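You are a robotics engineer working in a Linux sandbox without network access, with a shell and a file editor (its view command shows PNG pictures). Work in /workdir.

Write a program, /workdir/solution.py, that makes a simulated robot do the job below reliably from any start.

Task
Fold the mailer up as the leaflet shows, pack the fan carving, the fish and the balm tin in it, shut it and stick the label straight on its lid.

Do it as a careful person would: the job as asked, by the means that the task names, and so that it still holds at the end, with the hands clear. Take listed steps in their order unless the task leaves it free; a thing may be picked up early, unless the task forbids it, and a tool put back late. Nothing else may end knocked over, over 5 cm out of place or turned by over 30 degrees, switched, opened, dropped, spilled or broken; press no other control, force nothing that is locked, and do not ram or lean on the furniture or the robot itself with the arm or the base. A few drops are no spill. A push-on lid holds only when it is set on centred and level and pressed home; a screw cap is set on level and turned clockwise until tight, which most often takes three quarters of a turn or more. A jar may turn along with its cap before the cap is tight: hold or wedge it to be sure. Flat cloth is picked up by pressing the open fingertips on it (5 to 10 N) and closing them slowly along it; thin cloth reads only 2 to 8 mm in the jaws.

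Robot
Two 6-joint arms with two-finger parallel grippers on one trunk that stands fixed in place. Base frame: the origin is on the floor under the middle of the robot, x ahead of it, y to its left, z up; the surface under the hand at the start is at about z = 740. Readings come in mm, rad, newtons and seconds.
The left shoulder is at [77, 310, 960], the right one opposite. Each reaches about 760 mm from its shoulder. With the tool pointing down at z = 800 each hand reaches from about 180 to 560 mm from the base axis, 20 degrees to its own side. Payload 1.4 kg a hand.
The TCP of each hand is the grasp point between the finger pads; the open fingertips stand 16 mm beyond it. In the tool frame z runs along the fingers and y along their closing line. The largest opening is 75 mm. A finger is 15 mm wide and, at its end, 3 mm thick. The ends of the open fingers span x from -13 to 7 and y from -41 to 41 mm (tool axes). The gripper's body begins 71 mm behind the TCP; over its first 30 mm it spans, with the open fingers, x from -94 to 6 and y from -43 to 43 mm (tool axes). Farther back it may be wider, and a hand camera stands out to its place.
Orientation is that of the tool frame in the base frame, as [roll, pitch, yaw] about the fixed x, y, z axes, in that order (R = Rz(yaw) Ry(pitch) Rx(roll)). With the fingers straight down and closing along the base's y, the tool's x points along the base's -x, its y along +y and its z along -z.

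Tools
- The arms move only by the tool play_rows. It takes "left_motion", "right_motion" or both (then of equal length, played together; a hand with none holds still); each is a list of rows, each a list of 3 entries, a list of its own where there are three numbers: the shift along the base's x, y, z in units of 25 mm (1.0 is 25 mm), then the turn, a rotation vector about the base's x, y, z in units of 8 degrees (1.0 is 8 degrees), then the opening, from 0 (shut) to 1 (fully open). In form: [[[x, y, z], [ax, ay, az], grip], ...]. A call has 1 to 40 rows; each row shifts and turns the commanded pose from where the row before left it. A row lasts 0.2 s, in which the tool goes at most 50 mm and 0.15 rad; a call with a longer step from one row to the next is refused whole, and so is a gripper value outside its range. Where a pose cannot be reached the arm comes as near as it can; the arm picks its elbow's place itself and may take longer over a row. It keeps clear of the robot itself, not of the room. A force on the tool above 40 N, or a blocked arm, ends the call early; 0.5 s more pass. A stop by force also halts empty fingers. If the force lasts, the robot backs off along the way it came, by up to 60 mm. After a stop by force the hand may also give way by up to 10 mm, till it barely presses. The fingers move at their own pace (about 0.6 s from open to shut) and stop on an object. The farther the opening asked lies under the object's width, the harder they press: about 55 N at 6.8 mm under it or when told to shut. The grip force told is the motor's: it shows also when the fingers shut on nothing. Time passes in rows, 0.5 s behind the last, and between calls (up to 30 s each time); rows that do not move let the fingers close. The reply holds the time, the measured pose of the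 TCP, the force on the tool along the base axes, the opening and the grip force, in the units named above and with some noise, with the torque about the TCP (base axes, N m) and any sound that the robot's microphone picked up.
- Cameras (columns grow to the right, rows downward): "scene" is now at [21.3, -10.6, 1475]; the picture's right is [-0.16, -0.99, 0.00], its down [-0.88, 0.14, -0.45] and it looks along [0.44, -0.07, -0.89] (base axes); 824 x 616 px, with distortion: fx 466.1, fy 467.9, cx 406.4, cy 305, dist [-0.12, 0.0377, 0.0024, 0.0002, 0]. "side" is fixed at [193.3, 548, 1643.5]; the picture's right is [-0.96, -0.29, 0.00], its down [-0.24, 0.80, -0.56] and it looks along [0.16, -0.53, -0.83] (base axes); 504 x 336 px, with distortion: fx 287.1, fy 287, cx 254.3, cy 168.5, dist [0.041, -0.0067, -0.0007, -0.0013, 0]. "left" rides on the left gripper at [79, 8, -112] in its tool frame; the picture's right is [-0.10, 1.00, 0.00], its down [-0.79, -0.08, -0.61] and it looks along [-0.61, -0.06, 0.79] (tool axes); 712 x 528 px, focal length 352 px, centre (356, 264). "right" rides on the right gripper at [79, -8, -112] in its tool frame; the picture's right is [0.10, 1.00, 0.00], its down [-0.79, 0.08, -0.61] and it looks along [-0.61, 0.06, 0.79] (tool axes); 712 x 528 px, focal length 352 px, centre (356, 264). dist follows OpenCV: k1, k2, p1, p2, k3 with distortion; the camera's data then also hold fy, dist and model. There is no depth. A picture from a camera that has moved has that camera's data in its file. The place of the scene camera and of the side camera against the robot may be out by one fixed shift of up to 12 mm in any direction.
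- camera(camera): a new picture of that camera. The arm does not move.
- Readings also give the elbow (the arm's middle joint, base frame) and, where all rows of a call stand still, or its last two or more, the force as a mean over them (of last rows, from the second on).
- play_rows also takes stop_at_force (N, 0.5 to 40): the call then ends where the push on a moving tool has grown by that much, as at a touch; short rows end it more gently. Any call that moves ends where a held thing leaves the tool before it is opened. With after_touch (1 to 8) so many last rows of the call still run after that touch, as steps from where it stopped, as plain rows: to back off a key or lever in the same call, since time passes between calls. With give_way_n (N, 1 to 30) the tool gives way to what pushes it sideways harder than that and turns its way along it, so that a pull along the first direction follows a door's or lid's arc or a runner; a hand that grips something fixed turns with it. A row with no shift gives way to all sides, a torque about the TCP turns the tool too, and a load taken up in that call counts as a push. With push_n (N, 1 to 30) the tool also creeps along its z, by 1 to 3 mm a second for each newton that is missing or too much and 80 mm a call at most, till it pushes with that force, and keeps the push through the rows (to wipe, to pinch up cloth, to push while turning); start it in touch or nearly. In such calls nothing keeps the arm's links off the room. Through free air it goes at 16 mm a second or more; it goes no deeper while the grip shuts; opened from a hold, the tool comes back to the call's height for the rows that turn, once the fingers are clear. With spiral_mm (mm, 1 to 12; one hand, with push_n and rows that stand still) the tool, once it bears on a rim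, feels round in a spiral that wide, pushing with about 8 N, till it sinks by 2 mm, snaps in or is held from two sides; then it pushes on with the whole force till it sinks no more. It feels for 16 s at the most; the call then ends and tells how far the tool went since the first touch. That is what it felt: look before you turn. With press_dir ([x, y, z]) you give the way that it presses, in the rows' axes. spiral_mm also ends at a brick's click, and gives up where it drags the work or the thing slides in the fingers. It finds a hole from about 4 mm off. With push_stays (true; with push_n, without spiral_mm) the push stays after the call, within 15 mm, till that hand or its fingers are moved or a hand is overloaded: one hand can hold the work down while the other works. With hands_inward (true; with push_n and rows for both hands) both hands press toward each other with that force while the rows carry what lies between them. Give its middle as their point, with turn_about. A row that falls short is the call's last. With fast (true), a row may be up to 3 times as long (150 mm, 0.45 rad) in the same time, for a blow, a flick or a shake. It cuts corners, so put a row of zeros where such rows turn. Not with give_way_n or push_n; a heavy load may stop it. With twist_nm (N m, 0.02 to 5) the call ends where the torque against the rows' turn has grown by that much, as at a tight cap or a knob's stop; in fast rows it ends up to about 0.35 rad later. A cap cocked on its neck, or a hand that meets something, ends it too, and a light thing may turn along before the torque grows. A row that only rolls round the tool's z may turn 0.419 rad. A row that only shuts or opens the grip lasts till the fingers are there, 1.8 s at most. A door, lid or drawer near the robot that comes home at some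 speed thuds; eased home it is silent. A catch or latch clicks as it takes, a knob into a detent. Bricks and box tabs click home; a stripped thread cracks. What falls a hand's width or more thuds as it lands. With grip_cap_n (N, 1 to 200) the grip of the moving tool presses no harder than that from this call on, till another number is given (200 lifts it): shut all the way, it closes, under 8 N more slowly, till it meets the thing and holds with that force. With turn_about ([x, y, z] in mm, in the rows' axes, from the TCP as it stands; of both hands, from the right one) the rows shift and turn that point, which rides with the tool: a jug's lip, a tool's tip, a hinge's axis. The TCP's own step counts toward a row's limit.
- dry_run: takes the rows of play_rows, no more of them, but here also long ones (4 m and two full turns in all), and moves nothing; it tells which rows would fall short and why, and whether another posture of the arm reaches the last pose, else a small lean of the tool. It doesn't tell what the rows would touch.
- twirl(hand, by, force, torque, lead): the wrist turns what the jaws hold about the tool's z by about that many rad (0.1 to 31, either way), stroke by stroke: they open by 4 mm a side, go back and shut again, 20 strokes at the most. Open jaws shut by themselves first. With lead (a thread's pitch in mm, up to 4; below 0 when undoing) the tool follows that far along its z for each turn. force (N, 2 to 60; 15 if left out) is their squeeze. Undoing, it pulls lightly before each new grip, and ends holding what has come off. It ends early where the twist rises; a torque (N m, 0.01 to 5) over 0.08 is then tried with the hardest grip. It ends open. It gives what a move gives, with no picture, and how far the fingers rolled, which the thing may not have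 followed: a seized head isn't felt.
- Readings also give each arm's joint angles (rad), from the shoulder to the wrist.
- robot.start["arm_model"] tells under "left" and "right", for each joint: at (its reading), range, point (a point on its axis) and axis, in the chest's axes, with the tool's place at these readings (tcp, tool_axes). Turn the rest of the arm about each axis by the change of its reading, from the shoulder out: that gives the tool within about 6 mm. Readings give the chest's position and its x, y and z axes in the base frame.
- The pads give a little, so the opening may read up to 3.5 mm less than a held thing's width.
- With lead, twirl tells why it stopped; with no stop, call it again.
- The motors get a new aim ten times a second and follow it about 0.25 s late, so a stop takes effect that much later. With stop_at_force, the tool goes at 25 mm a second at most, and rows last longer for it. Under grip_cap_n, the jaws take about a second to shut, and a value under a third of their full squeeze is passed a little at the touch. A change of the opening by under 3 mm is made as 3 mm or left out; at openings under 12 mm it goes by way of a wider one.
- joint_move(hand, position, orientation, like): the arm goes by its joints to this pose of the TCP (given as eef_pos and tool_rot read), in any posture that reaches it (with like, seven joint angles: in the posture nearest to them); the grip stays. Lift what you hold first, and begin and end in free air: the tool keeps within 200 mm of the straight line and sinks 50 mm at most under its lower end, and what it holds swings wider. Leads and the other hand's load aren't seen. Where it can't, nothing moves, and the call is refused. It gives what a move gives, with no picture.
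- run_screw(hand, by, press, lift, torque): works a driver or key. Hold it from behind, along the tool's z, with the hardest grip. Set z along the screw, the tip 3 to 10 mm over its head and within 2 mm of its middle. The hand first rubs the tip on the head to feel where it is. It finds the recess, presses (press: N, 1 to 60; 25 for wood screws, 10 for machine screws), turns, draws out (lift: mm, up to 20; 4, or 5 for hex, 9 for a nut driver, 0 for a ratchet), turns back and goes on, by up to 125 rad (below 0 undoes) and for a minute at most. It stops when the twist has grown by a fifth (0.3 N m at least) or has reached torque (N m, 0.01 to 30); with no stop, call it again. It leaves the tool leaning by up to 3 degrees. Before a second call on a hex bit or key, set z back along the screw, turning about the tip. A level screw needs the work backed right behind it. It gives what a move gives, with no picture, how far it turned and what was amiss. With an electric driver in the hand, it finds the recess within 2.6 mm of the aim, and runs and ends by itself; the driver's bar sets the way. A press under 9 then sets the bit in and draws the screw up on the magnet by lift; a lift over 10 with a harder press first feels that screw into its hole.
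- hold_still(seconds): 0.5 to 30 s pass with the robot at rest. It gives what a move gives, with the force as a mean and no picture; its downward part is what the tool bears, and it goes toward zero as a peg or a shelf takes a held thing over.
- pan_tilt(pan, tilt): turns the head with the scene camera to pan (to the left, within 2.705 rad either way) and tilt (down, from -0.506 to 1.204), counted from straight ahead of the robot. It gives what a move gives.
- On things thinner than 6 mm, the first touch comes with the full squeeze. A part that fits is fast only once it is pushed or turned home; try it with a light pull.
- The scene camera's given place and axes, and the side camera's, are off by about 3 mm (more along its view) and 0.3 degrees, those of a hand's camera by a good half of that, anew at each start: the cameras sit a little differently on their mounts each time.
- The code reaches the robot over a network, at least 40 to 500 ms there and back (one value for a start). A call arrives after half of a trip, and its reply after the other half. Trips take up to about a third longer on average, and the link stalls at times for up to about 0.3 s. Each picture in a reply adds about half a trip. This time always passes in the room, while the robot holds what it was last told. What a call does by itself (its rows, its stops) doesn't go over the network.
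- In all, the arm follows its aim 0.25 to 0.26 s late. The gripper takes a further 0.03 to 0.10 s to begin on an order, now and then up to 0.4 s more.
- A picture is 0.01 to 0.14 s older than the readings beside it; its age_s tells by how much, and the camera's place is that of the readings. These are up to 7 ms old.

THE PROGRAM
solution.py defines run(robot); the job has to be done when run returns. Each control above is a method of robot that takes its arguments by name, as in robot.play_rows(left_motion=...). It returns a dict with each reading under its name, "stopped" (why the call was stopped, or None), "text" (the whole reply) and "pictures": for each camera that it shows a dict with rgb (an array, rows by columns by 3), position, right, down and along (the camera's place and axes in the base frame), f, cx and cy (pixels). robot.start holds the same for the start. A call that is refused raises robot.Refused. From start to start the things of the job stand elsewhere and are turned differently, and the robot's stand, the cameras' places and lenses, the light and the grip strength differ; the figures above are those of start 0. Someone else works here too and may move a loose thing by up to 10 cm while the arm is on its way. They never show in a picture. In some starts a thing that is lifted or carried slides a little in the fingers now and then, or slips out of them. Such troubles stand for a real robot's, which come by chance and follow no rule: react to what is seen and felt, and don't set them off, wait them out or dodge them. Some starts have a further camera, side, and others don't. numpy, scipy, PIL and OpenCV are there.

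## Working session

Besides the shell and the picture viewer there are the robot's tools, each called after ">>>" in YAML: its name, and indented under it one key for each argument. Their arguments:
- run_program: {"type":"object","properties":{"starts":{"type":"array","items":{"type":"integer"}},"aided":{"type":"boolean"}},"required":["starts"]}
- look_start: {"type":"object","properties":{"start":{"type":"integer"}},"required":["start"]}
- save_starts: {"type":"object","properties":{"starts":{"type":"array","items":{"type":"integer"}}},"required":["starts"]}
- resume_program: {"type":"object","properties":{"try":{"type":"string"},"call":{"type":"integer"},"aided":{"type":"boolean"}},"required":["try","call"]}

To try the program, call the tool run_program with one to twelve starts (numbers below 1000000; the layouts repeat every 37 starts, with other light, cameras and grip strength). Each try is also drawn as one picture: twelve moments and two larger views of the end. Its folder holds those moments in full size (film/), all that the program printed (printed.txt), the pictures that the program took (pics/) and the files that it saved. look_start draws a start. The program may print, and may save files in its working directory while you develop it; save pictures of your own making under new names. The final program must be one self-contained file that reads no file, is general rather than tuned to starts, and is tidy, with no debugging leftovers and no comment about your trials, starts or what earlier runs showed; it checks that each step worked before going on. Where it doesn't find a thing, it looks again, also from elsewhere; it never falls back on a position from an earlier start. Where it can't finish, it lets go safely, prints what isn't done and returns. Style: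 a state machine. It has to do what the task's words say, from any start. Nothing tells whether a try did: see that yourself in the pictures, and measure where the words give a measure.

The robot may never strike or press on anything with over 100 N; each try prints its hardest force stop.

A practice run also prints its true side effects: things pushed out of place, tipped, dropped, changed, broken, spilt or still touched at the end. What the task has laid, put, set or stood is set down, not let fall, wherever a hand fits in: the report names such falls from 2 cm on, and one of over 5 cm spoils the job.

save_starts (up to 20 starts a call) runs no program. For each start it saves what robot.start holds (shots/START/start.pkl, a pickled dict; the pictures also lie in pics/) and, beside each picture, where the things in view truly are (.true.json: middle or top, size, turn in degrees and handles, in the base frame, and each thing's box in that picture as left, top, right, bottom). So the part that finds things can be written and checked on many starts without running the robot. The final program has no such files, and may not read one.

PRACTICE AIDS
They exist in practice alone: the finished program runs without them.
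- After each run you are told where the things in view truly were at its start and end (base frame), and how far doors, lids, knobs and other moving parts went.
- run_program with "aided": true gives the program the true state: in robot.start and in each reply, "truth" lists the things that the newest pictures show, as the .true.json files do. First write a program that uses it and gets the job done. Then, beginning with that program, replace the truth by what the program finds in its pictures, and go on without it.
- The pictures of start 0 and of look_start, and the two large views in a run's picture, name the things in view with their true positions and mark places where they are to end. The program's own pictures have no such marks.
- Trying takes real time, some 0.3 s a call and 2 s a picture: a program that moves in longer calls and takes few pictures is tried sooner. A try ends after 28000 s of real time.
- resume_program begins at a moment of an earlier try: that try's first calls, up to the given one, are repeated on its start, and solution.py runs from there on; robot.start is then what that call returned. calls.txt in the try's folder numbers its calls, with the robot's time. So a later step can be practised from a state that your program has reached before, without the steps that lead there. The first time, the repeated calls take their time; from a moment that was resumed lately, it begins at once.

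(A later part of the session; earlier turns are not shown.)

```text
truly, parts that move: mailer front wall turns from 90 (shut) to 0 (open) degrees: 0 at the start, 0 to 91.1 on the way, 89.4 at the end; mailer right front ear turns from 90 (shut) to 0 (open) degrees: -0 at the start, -0 to 172 on the way, 89.6 at the end; mailer left front ear turns from 90 (shut) to 0 (open) degrees: -0 at the start, -0 to 172 on the way, 89.6 at the end; mailer right outer wall turns from 90 (shut) to 0 (open) degrees: 0 at the start, 0 to 90.4 on the way, 89.7 at the end; mailer left outer wall turns from 90 (shut) to 0 (open) degrees: 0 at the start, 0 to 90.4 on the way, 89.8 at the end; mailer right wall top turns from 90 (shut) to 0 (open) degrees: 0 at the start, -0.4 to 83.1 on the way, 81.4 at the end; mailer left wall top turns from 90 (shut) to 0 (open) degrees: 0 at the start, 0 to 81.4 on the way, 76.3 at the end; mailer back wall turns from 90 (shut) to 0 (open) degrees: -0 at the start, -0 to 92.2 on the way, 90.7 at the end
The mailer is packed, shut and labelled.

start 14: the program ran to its end; ended at 1359 s after 958 calls; force stops 3, the hardest at 57 N; side effects: none; picture: runs/085_start14/film.png
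truly, at the start (base frame, mm): mailer middle [281.0, -20.0, 741.0], turned -86.0 degrees; fan carving middle [524.0, 304.0, 757.0], turned -94.0 degrees; mailer inside top [285.0, -19.0, 743.0], turned -86.0 degrees; fish middle [445.0, 310.0, 757.0], turned -94.0 degrees; balm tin middle [365.0, 315.0, 757.0], turned -94.0 degrees; label middle [411.0, -349.0, 815.0], turned -86.0 degrees; mailer left inner wall middle [264.0, 194.0, 741.0], turned to 0.0 degrees (shut 90.0, open 0.0); mailer left back ear middle [368.0, 110.0, 741.0], turned to 0.0 degrees (shut 90.0, open 0.0); mailer left wall top middle [267.0, 155.0, 741.0], turned to 0.0 degrees (shut 90.0, open 0.0); order board middle [445.0, 310.0, 744.0], turned -94.0 degrees; mailer left outer wall middle [270.0, 115.0, 741.0], turned to 0.0 degrees (shut 90.0, open 0.0); mailer right outer wall middle [292.0, -154.0, 741.0], turned to 0.0 degrees (shut 90.0, open 0.0); mailer left lid wing middle [466.0, 109.0, 741.0], turned to 0.0 degrees (shut 90.0, open 0.0); mailer right front ear middle [194.0, -150.0, 741.0], turned to -0.0 degrees (shut 90.0, open 0.0); mailer front wall middle [184.0, -27.0, 741.0], turned to 0.0 degrees (shut 90.0, open 0.0); mailer right wall top middle [295.0, -194.0, 741.0], turned to 0.0 degrees (shut 90.0, open 0.0)
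truly, at the end (base frame, mm): mailer middle [334.0, 26.0, 741.0], turned -92.0 degrees; fan carving middle [342.0, -18.0, 751.0], turned -17.0 degrees; mailer inside top [338.0, 26.0, 743.0], turned -92.0 degrees; fish middle [339.0, 34.0, 751.0], turned -2.0 degrees; balm tin middle [336.0, 74.0, 751.0], turned -96.0 degrees; label middle [444.0, -361.0, 815.0], turned -105.0 degrees; label feeder middle [451.0, -348.0, 777.0], turned -85.0 degrees; yellow duster middle [258.0, 466.0, 758.0], its own corners [[168.0, 504.0, 741.0], [149.0, 459.0, 741.0], [348.0, 465.0, 741.0], [298.0, 535.0, 743.0]], 31% lying open; blue duster middle [483.0, 474.0, 755.0], its own corners [[460.0, 467.0, 746.0], [415.0, 442.0, 741.0], [594.0, 446.0, 741.0], [590.0, 570.0, 741.0]], 35% lying open; mailer right back ear middle [365.0, -70.0, 776.0], turned to 89.6 degrees (shut 90.0, open 0.0); mailer right wall top middle [331.0, -69.0, 815.0], turned to 88.0 degrees (shut 90.0, open 0.0); mailer right outer wall middle [331.0, -73.0, 778.0], turned to 89.6 degrees (shut 90.0, open 0.0); green t-shirt middle [608.0, -509.0, 784.0], its own corners (two of the hem, then the upper outer ends) [[600.0, -416.0, 743.0], [627.0, -520.0, 742.0], [479.0, -429.0, 752.0], [667.0, -441.0, 741.0]], the middle of its top edge [576.0, -620.0, 744.0], 12% lying open; order board middle [445.0, 309.0, 744.0], turned -94.0 degrees; mailer right inner wall middle [332.0, -65.0, 779.0], turned to 91.4 degrees (shut 90.0, open 0.0); mailer right front ear middle [297.0, -68.0, 777.0], turned to 89.6 degrees (shut 90.0, open 0.0)
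truly, parts that move: mailer left inner wall turns from 90 (shut) to 0 (open) degrees: 0 at the start, 0 to 138.4 on the way, 98.8 at the end; mailer left back ear turns from 90 (shut) to 0 (open) degrees: 0 at the start, 0 to 171.3 on the way, 89.6 at the end; mailer left wall top turns from 90 (shut) to 0 (open) degrees: 0 at the start, 0 to 86.6 on the way, 80.6 at the end; mailer left outer wall turns from 90 (shut) to 0 (open) degrees: 0 at the start, 0 to 90.4 on the way, 89.7 at the end; mailer right outer wall turns from 90 (shut) to 0 (open) degrees: 0 at the start, 0 to 90.4 on the way, 89.6 at the end; mailer left lid wing turns from 90 (shut) to 0 (open) degrees: 0 at the start, -0.1 to 172 on the way, 99.7 at the end; mailer right front ear turns from 90 (shut) to 0 (open) degrees: -0 at the start, -0 to 172 on the way, 89.6 at the end; mailer front wall turns from 90 (shut) to 0 (open) degrees: 0 at the start, 0 to 91 on the way, 89.3 at the end
Setback in fetch_label: stopped in row 4 (right hand): the force on the tool passed its limit at 57 N (the readings are from after the stop); the commanded pose is now the measured one
Setback in stick_label: the label is not in the fingers
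Setback in fetch_label: stopped in row 6 (right hand): the force on the tool passed its limit at 40 N (the readings are from after the stop); the commanded pose is now the measured one
Setback in fetch_label: stopped in row 7 (right hand): the force on the tool passed its limit at 40 N (the readings are from after the stop); the commanded pose is now the measured one
```

```bash
cd /workdir; for s in 10 11; do echo "--- $s"; grep -E "^== saved|^!!" runs/085_start$s/out.txt | cut -c1-60 | tr '\n' ';' | sed 's/== saved//g'; echo; done; grep -E "_side|SOUND|STOP|FIT .* outer|saved" runs/085_start10/out.txt | awk '/lock_left_side/{on=1} on' | head -42 | sed -E 's/\.[0-9]?//g; s/ t[0-9]+ at//; s/ (B|F|Rbe|Rfe|Ri|Ro|Rt|L)=[-0-9]+//g; s/ +/ /g; s/\[ /[/g; s/miss /m/; s/, /,/g' | cut -c1-135
```

```text
--- 10
 6 -> survey_arms t8; 76 -> square_blank t91; 168 -> crease_flaps t157; 376 -> raise_back t395; 404 -> raise_front t425; 428 -> pin_ears t460; 462 -> lock_left_side t490; 509 -> lock_right_side t555;!! Setback in lock_right_side: stopped in row 5 (left hand):; 514 -> recover t564; 533 -> lock_right_side t586;!! Setback in lock_right_side: stopped in row 5 (left hand):; 538 -> recover t607; 549 -> lock_right_side t618;!! Setback in lock_right_side: the side of the box is not be; 558 -> recover t642; 567 -> lock_right_side t653;!! Setback in lock_right_side: the side of the box is not be; 576 -> recover t677;!! too many;
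--- 11
 6 -> survey_arms t8; 78 -> square_blank t92; 78 -> crease_flaps t92;!! Setback in crease_flaps: stopped in row 5 (right hand): t; 96 -> recover t113; 115 -> square_blank t139; 115 -> crease_flaps t139;!! Setback in crease_flaps: stopped in row 5 (right hand): t; 133 -> recover t161; 152 -> square_blank t187; 152 -> crease_flaps t187; 474 -> raise_back t542; 502 -> raise_front t573; 526 -> pin_ears t609; 550 -> lock_left_side t630; 601 -> lock_right_side t699; 664 -> pack t779; 818 -> check_packing t937; 821 -> crease_tuck t942; 862 -> crease_wings t997; 892 -> shut_lid t1037; 925 -> fetch_label t1083;!! Setback in fetch_label: the label is not where it was; 931 -> recover t1091; 940 -> fetch_label t1104;!! Setback in fetch_label: the label is not where it was; 945 -> recover t1112;!! too many;
== saved 462 -> lock_left_side t490
464 lift_side* l [-16 278 115] m[-1 3 0] F [-2 -1 0] p14 gap 70 | [376,8,743] -89 1 Li=27
466 lift_side l [-16 207 41] m[-1 3 1 ] F [0 1 -2] p15 gap 70 | [376,8,743] -89 1 Lfe=88 Li=37 Lo=6 Lt=6
468 lift_side l [-14 203 43] m[0 -0 2] F [-4 -4 0] p15 gap 2 | [376,8,743] -90 1 Lfe=88 Li=38 Lo=8 Lt=7
470 lift_side l [-17 107 124] m[-2 6 0] F [-1 5 -1] p28 gap 2 | [372,10,747] -87 3 Lfe=89 Li=22 Lo=75 Lt=3
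472 lift_side l [-16 105 125] m[-1 4 1] F [-2 4 -0] p28 gap 40 | [371,10,747] -87 3 Lfe=89 Li=30 Lo=63 Lt=4
474 lift_side l [-16 241 149] m[-1 6 -0] F [0 0 1] p31 gap 40 | [371,10,746] -87 3 Li=28
475 FIT left outer=33/63?;
477 roll_side* l [-6 238 155] m[-1 2 0] F [-4 -3 1] p24 gap 30 | [371,10,746] -87 2 Li=28
479 roll_side l [2 67 103] m[-2 3 0] F [-0 3 4] p44 gap 59 | [371,10,745] -87 2 Lbe=90 Lfe=90 Li=52 Lo=90 Lt=13
481 roll_side l [7 67 36] m[2 -0 4] F [-3 2 4] p43 gap 33 | [372,9,742] -87 1 Lbe=90 Lfe=90 Li=133 Lo=90 Lt=16
 STOP 483 stopped in row 4 (left hand): the held thing left the tool; the commanded pose is now the measured one
487 lock_side l [19 89 25 ] m[-1 -0 -0 ] F [-4 3 3] p41 gap 20 | [374,7,742] -89 1 Lbe=90 Lfe=91 Li=124 Lo=90 Lt=43
489 squeeze_side l [20 94 24] m[-0 -0 -0] F [1 -4 -0] p42 gap 8 | [374,7,742] -89 1 Lbe=90 Lfe=90 Li=123 Lo=90 Lt=56
491 press_side l [20 94 24] m[-0 -0 -0] F [-1 -0 0] p42 gap 9 sq 5 | [375,7,742] -89 1 Lbe=90 Lfe=90 Li=121 Lo=90 Lt=59
493 press_side l [16 97 13] m[-4 2 -4] F [-7 0 34] p41 gap 9 sq 4 | [375,7,742] -89 0 Lbe=90 Lfe=90 Li=118 Lo=90 Lt=62
495 press_side l [16 97 13] m[-4 2 -4] F [-6 1 33] p41 gap 9 sq 4 | [375,7,742] -89 0 Lbe=90 Lfe=90 Li=117 Lo=90 Lt=63
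497 press_side l [21 94 20] m[0 -0 2] F [-6 2 19] p42 gap 9 sq 4 | [375,7,742] -89 0 Lbe=90 Lfe=90 Li=117 Lo=90 Lt=63
499 press_side l [21 89 27 ] m[0 -5 0 ] F [3 -1 -3] p42 gap 28 sq 0 | [374,7,742] -89 0 Lbe=89 Lfe=90 Li=109 Lo=89 Lt=55
501 press_side l [19 90 25] m[-1 -3 -1] F [-0 0 0] p42 gap 20 sq 0 | [373,8,742] -89 0 Lbe=90 Lfe=90 Li=114 Lo=90 Lt=54
503 lock_side l [19 90 25] m[-1 -3 -1] F [-2 1 2] p42 gap 26 | [373,8,742] -89 0 Lbe=90 Lfe=90 Li=113 Lo=90 Lt=53
505 lock_side l [-51 189 125] m[-1 -0 0] F [2 -2 0] p18 gap 26 | [372,8,743] -88 1 Li=73 Lt=35
507 lock_left_side r [35 91 37 ] m[4 -4 5] F [0 0 6] p62 gap 16 | [372,9,741] -88 0 Li=73 Lo=51 Lt=35
509 lock_left_side r [-15 199 147] m[-0 -0 -2] F [-4 -2 -0] p12 gap 16 | [372,9,742] -88 0 Lbe=89 Lfe=90 Li=73 Lo=51 Lt=35
== saved 509 -> lock_right_side t555
512 hold_side* l [-25 95 114] m[-0 0 -0] F [-3 3 -0] p18 gap 34 | [372,9,742] -88 0 Lbe=89 Lfe=90 Li=73 Lo=51 Lt=35
 STOP 514 stopped in row 5 (left hand): the force on the tool passed its limit at 60 N (the readings are from after the stop); the comm
514 hold_side l [-22 70 78] m[2 -24 -36] F [-0 -2 6] p18 gap 34 | [372,9,741] -88 0 Lbe=89 Lfe=123 Li=56 Lo=71 Lt=53
!! Setback in lock_right_side: stopped in row 5 (left hand): the force on the tool passed its limit at 60 N (the readings are from afte
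== saved 514 -> recover t564
== saved 533 -> lock_right_side t586
536 hold_side* l [-25 94 114] m[-0 -0 -0] F [-2 2 0] p18 gap 34 | [372,9,742] -88 0 Lbe=89 Lfe=100 Li=65 Lo=51 Lt=38
 STOP 538 stopped in row 5 (left hand): the force on the tool passed its limit at 55 N (the readings are from after the stop); the comm
538 hold_side l [-22 69 75] m[2 -25 -39] F [2 -1 5] p18 gap 34 | [373,9,741] -88 0 Lbe=89 Lfe=132 Li=43 Lo=65 Lt=71
!! Setback in lock_right_side: stopped in row 5 (left hand): the force on the tool passed its limit at 55 N (the readings are from afte
== saved 538 -> recover t607
== saved 549 -> lock_right_side t618
552 hold_side* l [-25 93 114] m[-0 -1 -0] F [1 -0 0] p18 gap 34 | [372,9,742] -88 0 Lbe=89 Lfe=100 Li=54 Lo=51 Lt=48
554 hold_side l [-25 101 42] m[-0 6 0] F [0 0 3] p18 gap 34 | [378,-19,742] -86 0 Lbe=89 Lfe=67 Li=64 Lo=10 Lt=64
556 hold_side l [-23 102 42] m[1 7 0] F [-2 0 7] p19 gap 17 | [378,-25,742] -86 0 Lbe=89 Lfe=80 Li=83 Lt=46
558 hold_side l [-23 102 42] m[1 7 0] F [-2 1 8] p19 gap 16 | [378,-25,742] -86 0 Lbe=89 Lfe=80 Li=83 Lt=46
!! Setback in lock_right_side: the side of the box is not between the fingers
```

```bash
cd /workdir && grep -E "_side|SOUND|STOP|FIT .* outer|saved" runs/085_start11/out.txt | awk '/lock_right_side/{on=1} on' | sed -n 9,32p | sed -E 's/(gap [0-9]+)\./\1_/; s/(sq [0-9]+)\./\1_/; s/\.[0-9]?//g; s/ t[0-9]+ at//; s/ (B|F|Lbe|Lfe|Li|Lo|Lt|L)=[-0-9]+//g; s/ +/ /g; s/\[ /[/g; s/miss /m/; s/, /,/g' | cut -c1-135; for d in runs/08[345]_start*; do grep -E "SOUND| press_side |lock_side" $d/out.txt | awk -v d=${d#runs/08} '/SOUND/{c=1} /press_side/{l=$0;p=1} /lock_side/{if(p){print d, (c?"click":"NONE"), l}; p=0;c=0}'; done | sed -E 's/_start/_/; s/ [0-9]+ press_side (.) .* miss \[ *[-0-9.]+ +([-0-9.]+) .* F \[ *[-0-9.]+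 +([-0-9.]+) .* gap ([0-9.]+) sq ([0-9.]+) .*/ \1 mw\2 g\4 sq\5/' | awk '$2=="NONE"{print} $2=="click"{s=s" "$NF} END{print s}' | sed 's/ sq/ /g'
```

```text
623 lift_side r [-16 104 123] m[-1 3 -0] F [-0 -6 -1 ] p28 gap 2_2 | [373,72,748] -91 4 Rfe=89 Ri=22 Ro=77 Rt=2
625 lift_side r [-15 102 125] m[-0 1 0] F [-2 -6 -1 ] p28 gap 40_0 | [373,72,746] -91 4 Rfe=89 Ri=32 Rt=4
627 lift_side r [-16 237 147] m[-1 2 -2] F [4 0 1] p31 gap 40_0 | [373,72,745] -91 3 Ri=29 Rt=3
628 FIT right outer=34/77?;
630 roll_side* r [-4 233 154] m[0 -0 -0] F [-3 2 0] p24 gap 30_1 | [373,72,745] -91 3 Ri=29 Rt=3
632 roll_side r [4 63 104 ] m[-0 -1 1 ] F [-0 -1 4 ] p44 gap 60_2 | [374,73,745] -91 3 Rbe=92 Rfe=90 Ri=55 Ro=90 Rt=13
634 roll_side r [7 65 35] m[2 -2 2] F [-1 -1 3] p43 gap 34_9 | [373,75,743] -90 2 Rbe=90 Rfe=90 Ri=138 Ro=90 Rt=12
 STOP 636 stopped in row 4 (right hand): the held thing left the tool; the commanded pose is now the measured one
640 lock_side r [20 86 26] m[-0 -3 1] F [-3 -3 3] p42 gap 20_5 | [377,77,741] -88 0 Rbe=90 Rfe=90 Ri=129 Ro=90 Rt=37
642 squeeze_side r [20 92 25] m[-0 -3 0] F [-1 -0 0 ] p42 gap 8_3 | [377,77,741] -88 0 Rbe=90 Rfe=90 Ri=123 Ro=90 Rt=57
644 press_side r [20 91 25] m[-0 -3 0] F [-1 -0 -1] p42 gap 8_3 sq 40_7 | [377,77,741] -89 0 Rbe=90 Rfe=90 Ri=122 Ro=90 Rt=58
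646 press_side r [16 95 14] m[-5 0 -3] F [-11 -3 32] p41 gap 8_3 sq 40_2 | [377,77,741] -88 0 Rbe=90 Rfe=90 Ri=120 Ro=90 Rt=60
648 press_side r [16 95 14] m[-4 -0 -3] F [-10 -3 32] p41 gap 8_3 sq 40_5 | [377,77,741] -88 0 Rbe=90 Rfe=90 Ri=119 Ro=90 Rt=60
650 press_side r [22 92 22] m[1 -2 4] F [-9 -5 15] p43 gap 8_6 sq 41_1 | [378,78,741] -88 0 Rbe=90 Rfe=90 Ri=119 Ro=90 Rt=61
652 press_side r [21 90 27] m[0 -4 0] F [1 2 -3] p42 gap 27_5 sq 0_4 | [378,78,741] -88 0 Rbe=90 Rfe=90 Ri=117 Ro=90 Rt=52
654 press_side r [20 91 25] m[-0 -2 -1] F [-1 -1 1] p42 gap 19_8 sq 0_5 | [378,77,741] -88 0 Rbe=90 Rfe=90 Ri=121 Ro=90 Rt=52
656 lock_side r [20 91 25] m[-0 -2 -1] F [-1 -2 0] p42 gap 25_6 | [378,77,741] -88 0 Rbe=90 Rfe=90 Ri=120 Ro=90 Rt=50
658 lock_side r [-50 189 124] m[-0 -0 -0] F [2 3 1] p18 gap 25_6 | [376,76,742] -89 0 Ri=75 Rt=34
660 lock_right_side* r [300 449 179] m[0 -0 -0] F [-2 3 -1] p-0 gap 25_6 | [376,76,741] -89 0
662 leave_side l [-24 94 42] m[0 -1 0] F [0 -0 -1] p18 gap 25_9 | [376,76,741] -89 0
664 leave_side l [-50 189 125] m[-0 -0 0] F [2 -0 -0] p18 gap 25_9 | [376,76,741] -89 0
== saved 664 -> pack t779
667 hold_side* l [-24 95 114] m[0 0 -0] F [-3 2 0] p18 gap 33_9 | [376,76,741] -89 0
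669 hold_side l [-27 96 40] m[-2 1 -1] F [-0 0 2] p17 gap 33_9 | [376,76,741] -89 0
3_0 NONE r mw-0.1 g20.4 0.1
3_12 NONE l mw-1.5 g20.5 0.0
3_20 NONE l mw0.1 g20.4 0.2
4_17 NONE r mw-2.1 g20.5 0.1
4_19 NONE l mw0.6 g20.3 0.0
5_10 NONE l mw-3.4 g20.2 0.2
5_11 NONE r mw-2.8 g19.8 0.5
5_14 NONE r mw0.1 g20.3 0.0
5_4 NONE l mw-1.7 g20.2 0.0
5_4 NONE r mw-0.8 g20.5 0.0
 0.1 0.0 0.0 0.0 0.1 0.0 0.0 0.0 0.1 0.1 0.0 0.0 0.0 0.1 0.5 0.0 0.0 0.0 0.0 0.0 0.0 0.1 0.0 0.2 0.0 0.1 0.0 0.1 0.1 0.1 0.0 0.0 0.0 0.1 0.0 0.0 0.4 0.1 0.0 0.1 0.1 0.0 0.0 0.0 0.1 0.0 0.0 0.1 0.0 0.1 0.1 0.2 0.0 0.1 0.0 0.1 0.1 0.1
```

```bash
cd /workdir && wc -l src/*.py && cat src/a_geom.py src/b_arm.py
```

```text
  123 src/a_geom.py
  266 src/b_arm.py
  152 src/c_flat.py
   38 src/d_box.py
  199 src/e_sight.py
  276 src/f_moves.py
  105 src/g_lid.py
   97 src/g_pack.py
  509 src/h_job.py
 1765 total
"""Fold a roll-end mailer, pack three goods in it, shut it and label it.

Lengths are in mm, angles in degrees, forces in newtons. Heights count from the table top.
The mailer's frame has its origin in the middle of its floor, u toward the lid, v to the left.
"""
import re
from contextlib import suppress
from copy import copy
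from itertools import product

import cv2
import numpy as np
from scipy.optimize import least_squares
from scipy.spatial import cKDTree
from scipy.spatial.transform import Rotation
from scipy.special import erf

TABLE = 740.0
CARD = 2.8


class Failed(Exception):
    """A step did not have its effect."""


# ---------------------------------------------------------------- geometry

def turn(vector):
    """Rotation matrix of a rotation vector in degrees."""
    return cv2.Rodrigues(np.radians(np.asarray(vector, float)))[0]


def turn_of(matrix):
    """Rotation vector in degrees of a rotation matrix."""
    return np.degrees(Rotation.from_matrix(matrix).as_rotvec())


def sin(angle):
    return np.sin(np.radians(angle))


def cos(angle):
    return np.cos(np.radians(angle))


def unit(vectors):
    return vectors / (np.linalg.norm(vectors, axis=-1, keepdims=True) + 1e-12)


def shade_of(rgb):
    return np.log(rgb[..., :2].astype(np.float32).mean(-1) + 8)


class Frame:
    """A place and a turn on the table."""

    def __init__(self, x=0.0, y=0.0, yaw=0.0):
        self.x, self.y, self.yaw = x, y, yaw
        self.origin = np.array([x, y, TABLE])
        self.axes = turn([0, 0, yaw])

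    def world(self, points):
        return np.asarray(points, float) @ self.axes.T + self.origin

    def local(self, points):
        return (np.asarray(points, float) - self.origin) @ self.axes

    def moved(self, du, dv, dyaw):
        frame = Frame(*self.world([du, dv, 0])[:2], self.yaw + dyaw)
        frame.origin, frame.axes = self.world([du, dv, 0]), self.axes @ turn([0, 0, dyaw])
        return frame

    def toward(self, other, share):
        return Frame(*[a + (b - a) * share for a, b in zip((self.x, self.y, self.yaw), (other.x, other.y, other.yaw))])

    def sloped(self, height, angle):
        """This frame raised off the table, with u running downhill."""
        frame = copy(self)
        frame.origin, frame.axes = self.world([0, 0, height]), self.axes @ turn([0, angle, 0])
        return frame

    def near(self, other, distance, angle):
        return np.linalg.norm(self.origin - other.origin) < distance and abs(self.yaw - other.yaw) < angle


class View:
    """A picture with its camera."""

    def __init__(self, picture):
        self.rgb = picture['rgb']
        self.place = np.array(picture['position'], float)
        left, _, right = np.linalg.svd(np.c_[picture['right'], picture['down'], picture['along']])
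        self.axes = left @ right
        self.lens = np.array([[picture['f'], 0, picture['cx']],
                              [0, picture.get('fy', picture['f']), picture['cy']], [0, 0, 1.0]])
        self.dist = np.array(picture.get('dist', np.zeros(5)), float)
        self.shade = shade_of(self.rgb)

    def project(self, points):
        seen = (np.asarray(points, float) - self.place) @ self.axes
        depth = np.maximum(seen[..., 2], 1e-3)
        x, y = seen[..., 0] / depth, seen[..., 1] / depth
        k1, k2, p1, p2, k3 = self.dist
        r = np.minimum(x * x + y * y, 4)
        radial = 1 + r * (k1 + r * (k2 + r * k3))
        bent = np.stack([x * radial + 2 * p1 * x * y + p2 * (r + 2 * x * x),
                         y * radial + p1 * (r + 2 * y * y) + 2 * p2 * x * y], -1)
        return bent * self.lens[[0, 1], [0, 1]] + self.lens[:2, 2]

    def read(self, image, points):
        """Values of a float image at points in space; NaN outside the picture."""
        pixels = np.clip(self.project(points), -1e4, 1e4).astype(np.float32)
        flat = pixels.reshape(len(pixels), -1, 2)
        values = cv2.remap(image, flat[..., 0], flat[..., 1], cv2.INTER_LINEAR,
                           borderValue=(np.nan,) * 4)
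        return values.reshape(pixels.shape[:-1] + image.shape[2:])

    def plan(self, image, frame, half, cell, height):
        """The image laid on a level square round a frame: rows run along u, columns along v."""
        steps = np.arange(-half, half + cell / 2, cell)
        grid = np.stack(np.meshgrid(steps, steps, [height], indexing='ij'), -1)[:, :, 0]
        return self.read(image, frame.world(grid))


# ---------------------------------------------------------------- arms

DOWN = np.diag([-1.0, 1, -1])
FLANGE = np.array([[0, 0, 1.0], [0, 1, 0], [-1, 0, 0]])
WRIST_TO_TCP = np.array([166.3, 0, -44])
FINGERTIP = np.array([-2, 0, 16.0])
FINGERTIP_HALF_WIDTH = 7.5
LOWEST = np.array([-147, -88, -88, -88, -88, -118.0])
HIGHEST = np.array([147, 118, 85, 88, 88, 118.0])
STRETCHED = -55
FRICTION_LAG = np.array([0.06, 0.2, 0.18, 0.55, 0.52, 0.55])
ROWS_LATE = np.array([0, 0, 0, 0.45, 0.45, 0.45])
STIFFNESS = np.radians([350, 350, 400, 30, 22, 20]) * 1000
WIDEST = 75.0
INNER, MIDDLE, OUTER = 1, 0, -1


class Chain:
    """Kinematics of one arm, with the joint offsets and the base shift that its readings lack."""

    def __init__(self, side):
        self.base = np.array([60, 300.0 * side, 960])
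        self.offsets, self.shift, self.tip = np.zeros(6), np.zeros(3), FINGERTIP.copy()

    def links(self, joints):
        """Joint places, joint axes, TCP and tool axes as the robot reckons them."""
        place, axes, places, spins = self.base, np.eye(3), [], []
        reaches = (0, 0, 0), (20, 0, 0), (0, 0, 264), (245, 0, 60), (74, 0, 0), (0, 0, 0)
        for reach, axis, angle in zip(reaches, (2, 1, 1, 1, 2, 0), joints):
            place = place + axes @ reach
            places.append(place)
            spins.append(axes[:, axis])
            axes = axes @ turn(np.eye(3)[axis] * angle)
        return np.array(places), np.array(spins), place + axes @ WRIST_TO_TCP, axes @ FLANGE

    def solve(self, tcp, axes):
        """Joint angles for a TCP pose as the robot reckons it."""
        last = axes @ FLANGE.T
        wrist = tcp - last @ WRIST_TO_TCP - self.base
        swing = np.arctan2(wrist[1], wrist[0])
        m = turn([0, 0, -np.degrees(swing)]) @ last
        dip = (np.arctan2(-m[2, 0], m[0, 0]) + 2) % (2 * np.pi) - 2
        out, up = np.hypot(*wrist[:2]) - 20 - 74 * np.cos(dip), wrist[2] + 74 * np.sin(dip)
        upper, fore = 264, np.hypot(245, 60)
        bend = np.arccos(np.clip((out**2 + up**2 - upper**2 - fore**2) / (2 * upper * fore), -1, 1))
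        shoulder = np.arctan2(out, up) - np.arctan2(fore * np.sin(bend), upper + fore * np.cos(bend))
        elbow = bend - np.arctan2(245, 60)
        return np.degrees([swing, shoulder, elbow, dip - shoulder - elbow,
                           np.arcsin(np.clip(m[1, 0], -1, 1)), np.arctan2(-m[1, 2], m[1, 1])])

    def true_tcp(self, joints):
        tcp, axes = self.links(joints + self.offsets)[2:]
        return tcp + self.shift, axes

    def joints_for(self, tip, axes):
        return self.solve(tip - axes @ self.tip - self.shift, axes) - self.offsets

    def leaned(self, joints, angle):
        """Joints that keep the fingertips where they are, with the wrist tipped away from the trunk."""
        tcp, axes = self.true_tcp(joints)
        return self.joints_for(tcp + axes @ self.tip, turn([0, angle, 0]) @ axes)

    def give(self, joints, force):
        """How far the soft joints yield when the fingertips push with a force."""
        places, spins, tcp, axes = self.links(joints)
        return np.cross(spins, tcp + axes @ self.tip - places) @ force / STIFFNESS


def rows_for(plans, lean):
    """The rows that play the steps of one hand or of both."""
    rows = {hand.name + '_motion': [] for hand in plans}
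    for strides in zip(*[hand.strides(steps, lean) for hand, steps in plans.items()]):
        parts = 1 + int(max(max(np.linalg.norm(shift) / 49, np.linalg.norm(spin) / 8.4) for shift, spin, _ in strides))
        for own, (shift, spin, grip) in zip(rows.values(), strides):
            own += [[list(shift / parts / 25), list(spin / parts / 8), grip]] * parts
    return rows


class Hand:
    """One arm, moved by stances. A stance is given in a frame, alike for both hands:

    u, w, z  the working point; w counts toward the hand's own side
    finger   which point that is: the INNER or OUTER finger's tip, or the MIDDLE between them
    heading  turn from +u toward the other hand's side
    roll     lean of the fingers toward the inner finger
    pitch    lean of the fingers toward the heading
    gap      opening
    push     force (u, w, z) that the working point is to exert
    """

    KEYS = 'u', 'w', 'z', 'finger', 'heading', 'roll', 'pitch', 'gap', 'push'
    PLAIN = dict(finger=MIDDLE, heading=0, roll=0, pitch=0, gap=0, push=np.zeros(3))

    def __init__(self, robot, name, reply):
        self.robot, self.name = robot, name
        self.side = 1 if name == 'left' else -1
        self.mirror = np.array([1, self.side, 1])
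        self.chain = Chain(self.side)
        self.frame, self.stance, self.other, self.clicks = Frame(), None, None, 0
        self.parked = self.laden = self.has_label = self.surveyed = False
        self.take(reply)
        self.rest_here()
        self.asked_gap, self.asked_force = min(self.gap, WIDEST), np.zeros(3)

    def take(self, reply):
        """Note the readings of a reply."""
        self.reply = reply
        self.tcp = np.array(reply[self.name + '_eef_pos'], float)
        self.axes = Rotation.from_euler('xyz', reply[self.name + '_tool_rot']).as_matrix()
        self.joints = self.chain.solve(self.tcp, self.axes)
        self.gap, self.squeeze = reply[self.name + '_finger_gap'], reply[self.name + '_finger_force']
        self.force = np.array(reply[self.name + '_wrist_force'], float)

    def rest_here(self):
        """Take the reading for the robot's command, till a flight through free air shows how far off that is."""
        self.command, self.wanted, self.lead, self.unsure = (self.tcp, self.axes), self.joints, np.zeros(6), True

    def to_finger(self, axes, finger, gap):
        """From the middle of the fingertips to the working point, at the height of its lower corner."""
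        return axes[:, 1] * -self.side * finger * gap / 2 - [0, 0, FINGERTIP_HALF_WIDTH * abs(axes[2, 0])]

    def joints_at(self, frame, stance):
        """Joints for a stance; the tool leans away from it where a joint would meet its limit."""
        axes = (frame.axes @ turn([0, 0, -self.side * stance['heading']])
                @ turn([-self.side * stance['roll'], 0, 0]) @ turn([0, -stance['pitch'], 0]) @ DOWN)
        point = frame.world(self.mirror * [stance['u'], stance['w'], stance['z']])
        low, high = LOWEST + 3 - np.minimum(self.chain.offsets, 0), HIGHEST - 3 - np.maximum(self.chain.offsets, 0)
        for _ in range(80):
            joints = self.chain.joints_for(point - self.to_finger(axes, stance['finger'], stance['gap']), axes)
            excess = (joints - np.clip(joints, low, high))[3:]
            excess[0] += np.clip(0.2 * (np.clip(joints[2], STRETCHED, high[2]) - joints[2]), -2, 2)
            if np.abs(excess).max() < 0.05:
                break
            axes = turn(-0.7 * excess @ self.chain.links(joints)[1][3:]) @ axes
        return joints

    def step(self, frame, stance):
        return self.joints_at(frame, stance), stance['gap'], frame.axes @ (self.mirror * stance['push'])

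    def where(self):
        """Where the working point has got to, as (u, w, z)."""
        tcp, axes = self.chain.true_tcp(self.joints)
        point = tcp + axes @ self.chain.tip + self.to_finger(axes, self.stance['finger'], self.gap)
        return self.frame.local(point) * self.mirror

    def miss(self):
        return self.where() - [self.stance[key] for key in 'uwz']

    def strides(self, steps, lean):
        """Shift, turn and grip for each (joints, gap, force) step, leading by friction, lateness and give."""
        if lean:
            steps = [(self.chain.leaned(joints, lean), gap, force) for joints, gap, force in steps]
        for (joints, self.asked_gap, self.asked_force), (coming, _, _) in zip(steps, steps[1:] + steps[-1:]):
            self.lead = np.clip(self.lead + 8 * (joints - self.wanted), -FRICTION_LAG, FRICTION_LAG)
            self.wanted, self.parked = joints, False
            led = joints + self.lead + ROWS_LATE * (coming - joints) + self.chain.give(joints, self.asked_force)
            old, self.command = self.command, self.chain.links(np.clip(led, LOWEST + 0.5, HIGHEST - 0.5))[2:]
            yield (self.command[0] - old[0], turn_of(self.command[1] @ old[1].T),
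                   float(np.clip(self.asked_gap / WIDEST, 0, 1)))

    def can_play(self, plans, lean=0):
        rows = rows_for({copy(hand): steps for hand, steps in plans.items()}, lean)
        return 'short by' not in self.robot.dry_run(**rows)['text']

    def reaches(self, **change):
        return self.can_play({self: [self.step(self.frame, {**self.stance, **change})]})

    def play(self, steps, other_steps=(), **options):
        """Run steps, with as many of the other hand if given; the wrists lean away from the trunk if they must."""
        other = self.other
        while steps:
            plans = {hand: own[:30] for hand, own in ((self, steps), (other, other_steps)) if own}
            lean = next((lean for lean in (0, 3, 6, 10, 15) if self.can_play(plans, lean)), None)
            if lean is None:
                raise Failed(f'a move is out of the {self.name} arm\'s reach')
            reply = self.robot.play_rows(**rows_for(plans, lean), **options)
            self.clicks += (reply.get('heard') or '').count('click')
            stop, done = reply['stopped'], 30
            for hand in self, other:
                hand.take(reply)
                if stop:
                    hand.rest_here()
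            if stop:
                # A flap that parts from the fingers stops a call just as a lost load does.
                if 'left the tool' not in stop or any(hand.laden and hand.name + ' hand' in stop
                                                      for hand in (self, other)):
                    raise Failed(stop)
                done = min(int(re.search(r'row (\d+)|$', stop)[1] or 1), len(steps) - 1)
                if other.asked_force.any() and not other_steps:
                    other.play([(other.joints, other.asked_gap, other.asked_force * share) for share in (0.3, 0.6, 1)])
            steps, other_steps = steps[done:], other_steps[done:]

    def sweep(self, changes, speed=25, settle=0, **options):
        """Go straight from stance to stance, each given by what changes; speed in mm a row."""
        steps, old = [], self.stance
        for change in changes:
            new = {**old, **change}
            way = np.linalg.norm([new[key] - old[key] for key in 'uwz'])
            swing = np.linalg.norm([new[key] - old[key] for key in ('heading', 'roll', 'pitch')])
            jaws = abs(new['gap'] * new['finger'] - old['gap'] * old['finger'])
            count = int(np.ceil(max(max(way, 3 * swing) / change.get('speed', speed), swing / 7, jaws / 12, 1)))
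            for share in np.arange(1, count + 1) / count:
                stance = {key: np.multiply(old[key], 1 - share) + np.multiply(new[key], share)
                          for key in self.KEYS}
                steps.append(self.step(self.frame, stance))
            old = new
        self.play(steps + steps[-1:] * settle, **options)
        self.stance = {key: old[key] for key in self.KEYS}

    def go(self, speed=25, settle=0, **change):
        self.sweep([change], speed, settle)

    def fly(self, frame, **stance):
        """Go by the joints, through free air, to a stance in a frame."""
        stance = {**self.PLAIN, **stance}
        start, way = self.wanted, self.joints_at(frame, stance) - self.wanted
        count = int(np.abs(way * [1.6, 1.6, 1.6, 1, 1, 1]).max() / 7) + 1
        shares = np.r_[np.arange(1, count), count - 0.3, count] / count
        self.play([(start + way * share, stance['gap'], np.zeros(3)) for share in shares])
        self.frame, self.stance = frame, stance
        if self.unsure and np.linalg.norm(self.tcp - self.chain.links(self.wanted)[2]) > 3.5:
            self.command = self.chain.links(self.joints + self.lead)[2:]
            self.go(settle=1)
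        self.unsure = False

    def refer(self, frame):
        """Give the present stance in another frame."""
        point = self.frame.world(self.mirror * [self.stance[key] for key in 'uwz'])
        u, w, _ = frame.local(point) * self.mirror
        heading = self.stance['heading'] + self.side * ((frame.yaw - self.frame.yaw + 180) % 360 - 180)
        self.frame, self.stance = frame, dict(self.stance, u=u, w=w, heading=heading)

    def carry(self, frame, both=False, speed=12):
        """Keep the stance, or those of both hands, while its frame moves to another place."""
        count = int(np.linalg.norm([*(frame.origin - self.frame.origin), 3 * (frame.yaw - self.frame.yaw)]) / speed) + 1
        frames = [self.frame.toward(frame, share) for share in np.arange(1, count + 1) / count]
        hands = (self, self.other)[:1 + both]
        self.play(*[[hand.step(each, hand.stance) for each in frames] for hand in hands])
        for hand in hands:
            hand.frame = frame

    def park(self):
        if not self.parked:
            self.fly(Frame(), u=300, w=450, z=180, heading=-20, gap=self.asked_gap)
            self.parked = True

    def take_stance(self):
        """Make the pose that the hand has got to its stance."""
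        angles = Rotation.from_matrix(self.chain.true_tcp(self.joints)[1] @ DOWN).as_euler('ZXY', degrees=True)
        heading, roll, pitch = -angles * [self.side, self.side, 1]
        self.frame, self.stance = Frame(), dict(self.PLAIN, heading=heading, roll=roll, pitch=pitch, gap=self.gap)
        self.stance.update(zip('uwz', self.where()))

    def look(self):
        """A picture of the hand's camera, placed where it truly is."""
        view = View(self.robot.camera(camera=self.name)['pictures'][self.name])
        view.mount = self.axes.T @ (view.place - self.tcp), self.axes.T @ view.axes
        view.joints = self.joints
        self.place_view(view)
        return view

    def place_view(self, view):
        tcp, axes = self.chain.true_tcp(view.joints)
        view.place, view.axes = tcp + axes @ view.mount[0], axes @ view.mount[1]
```

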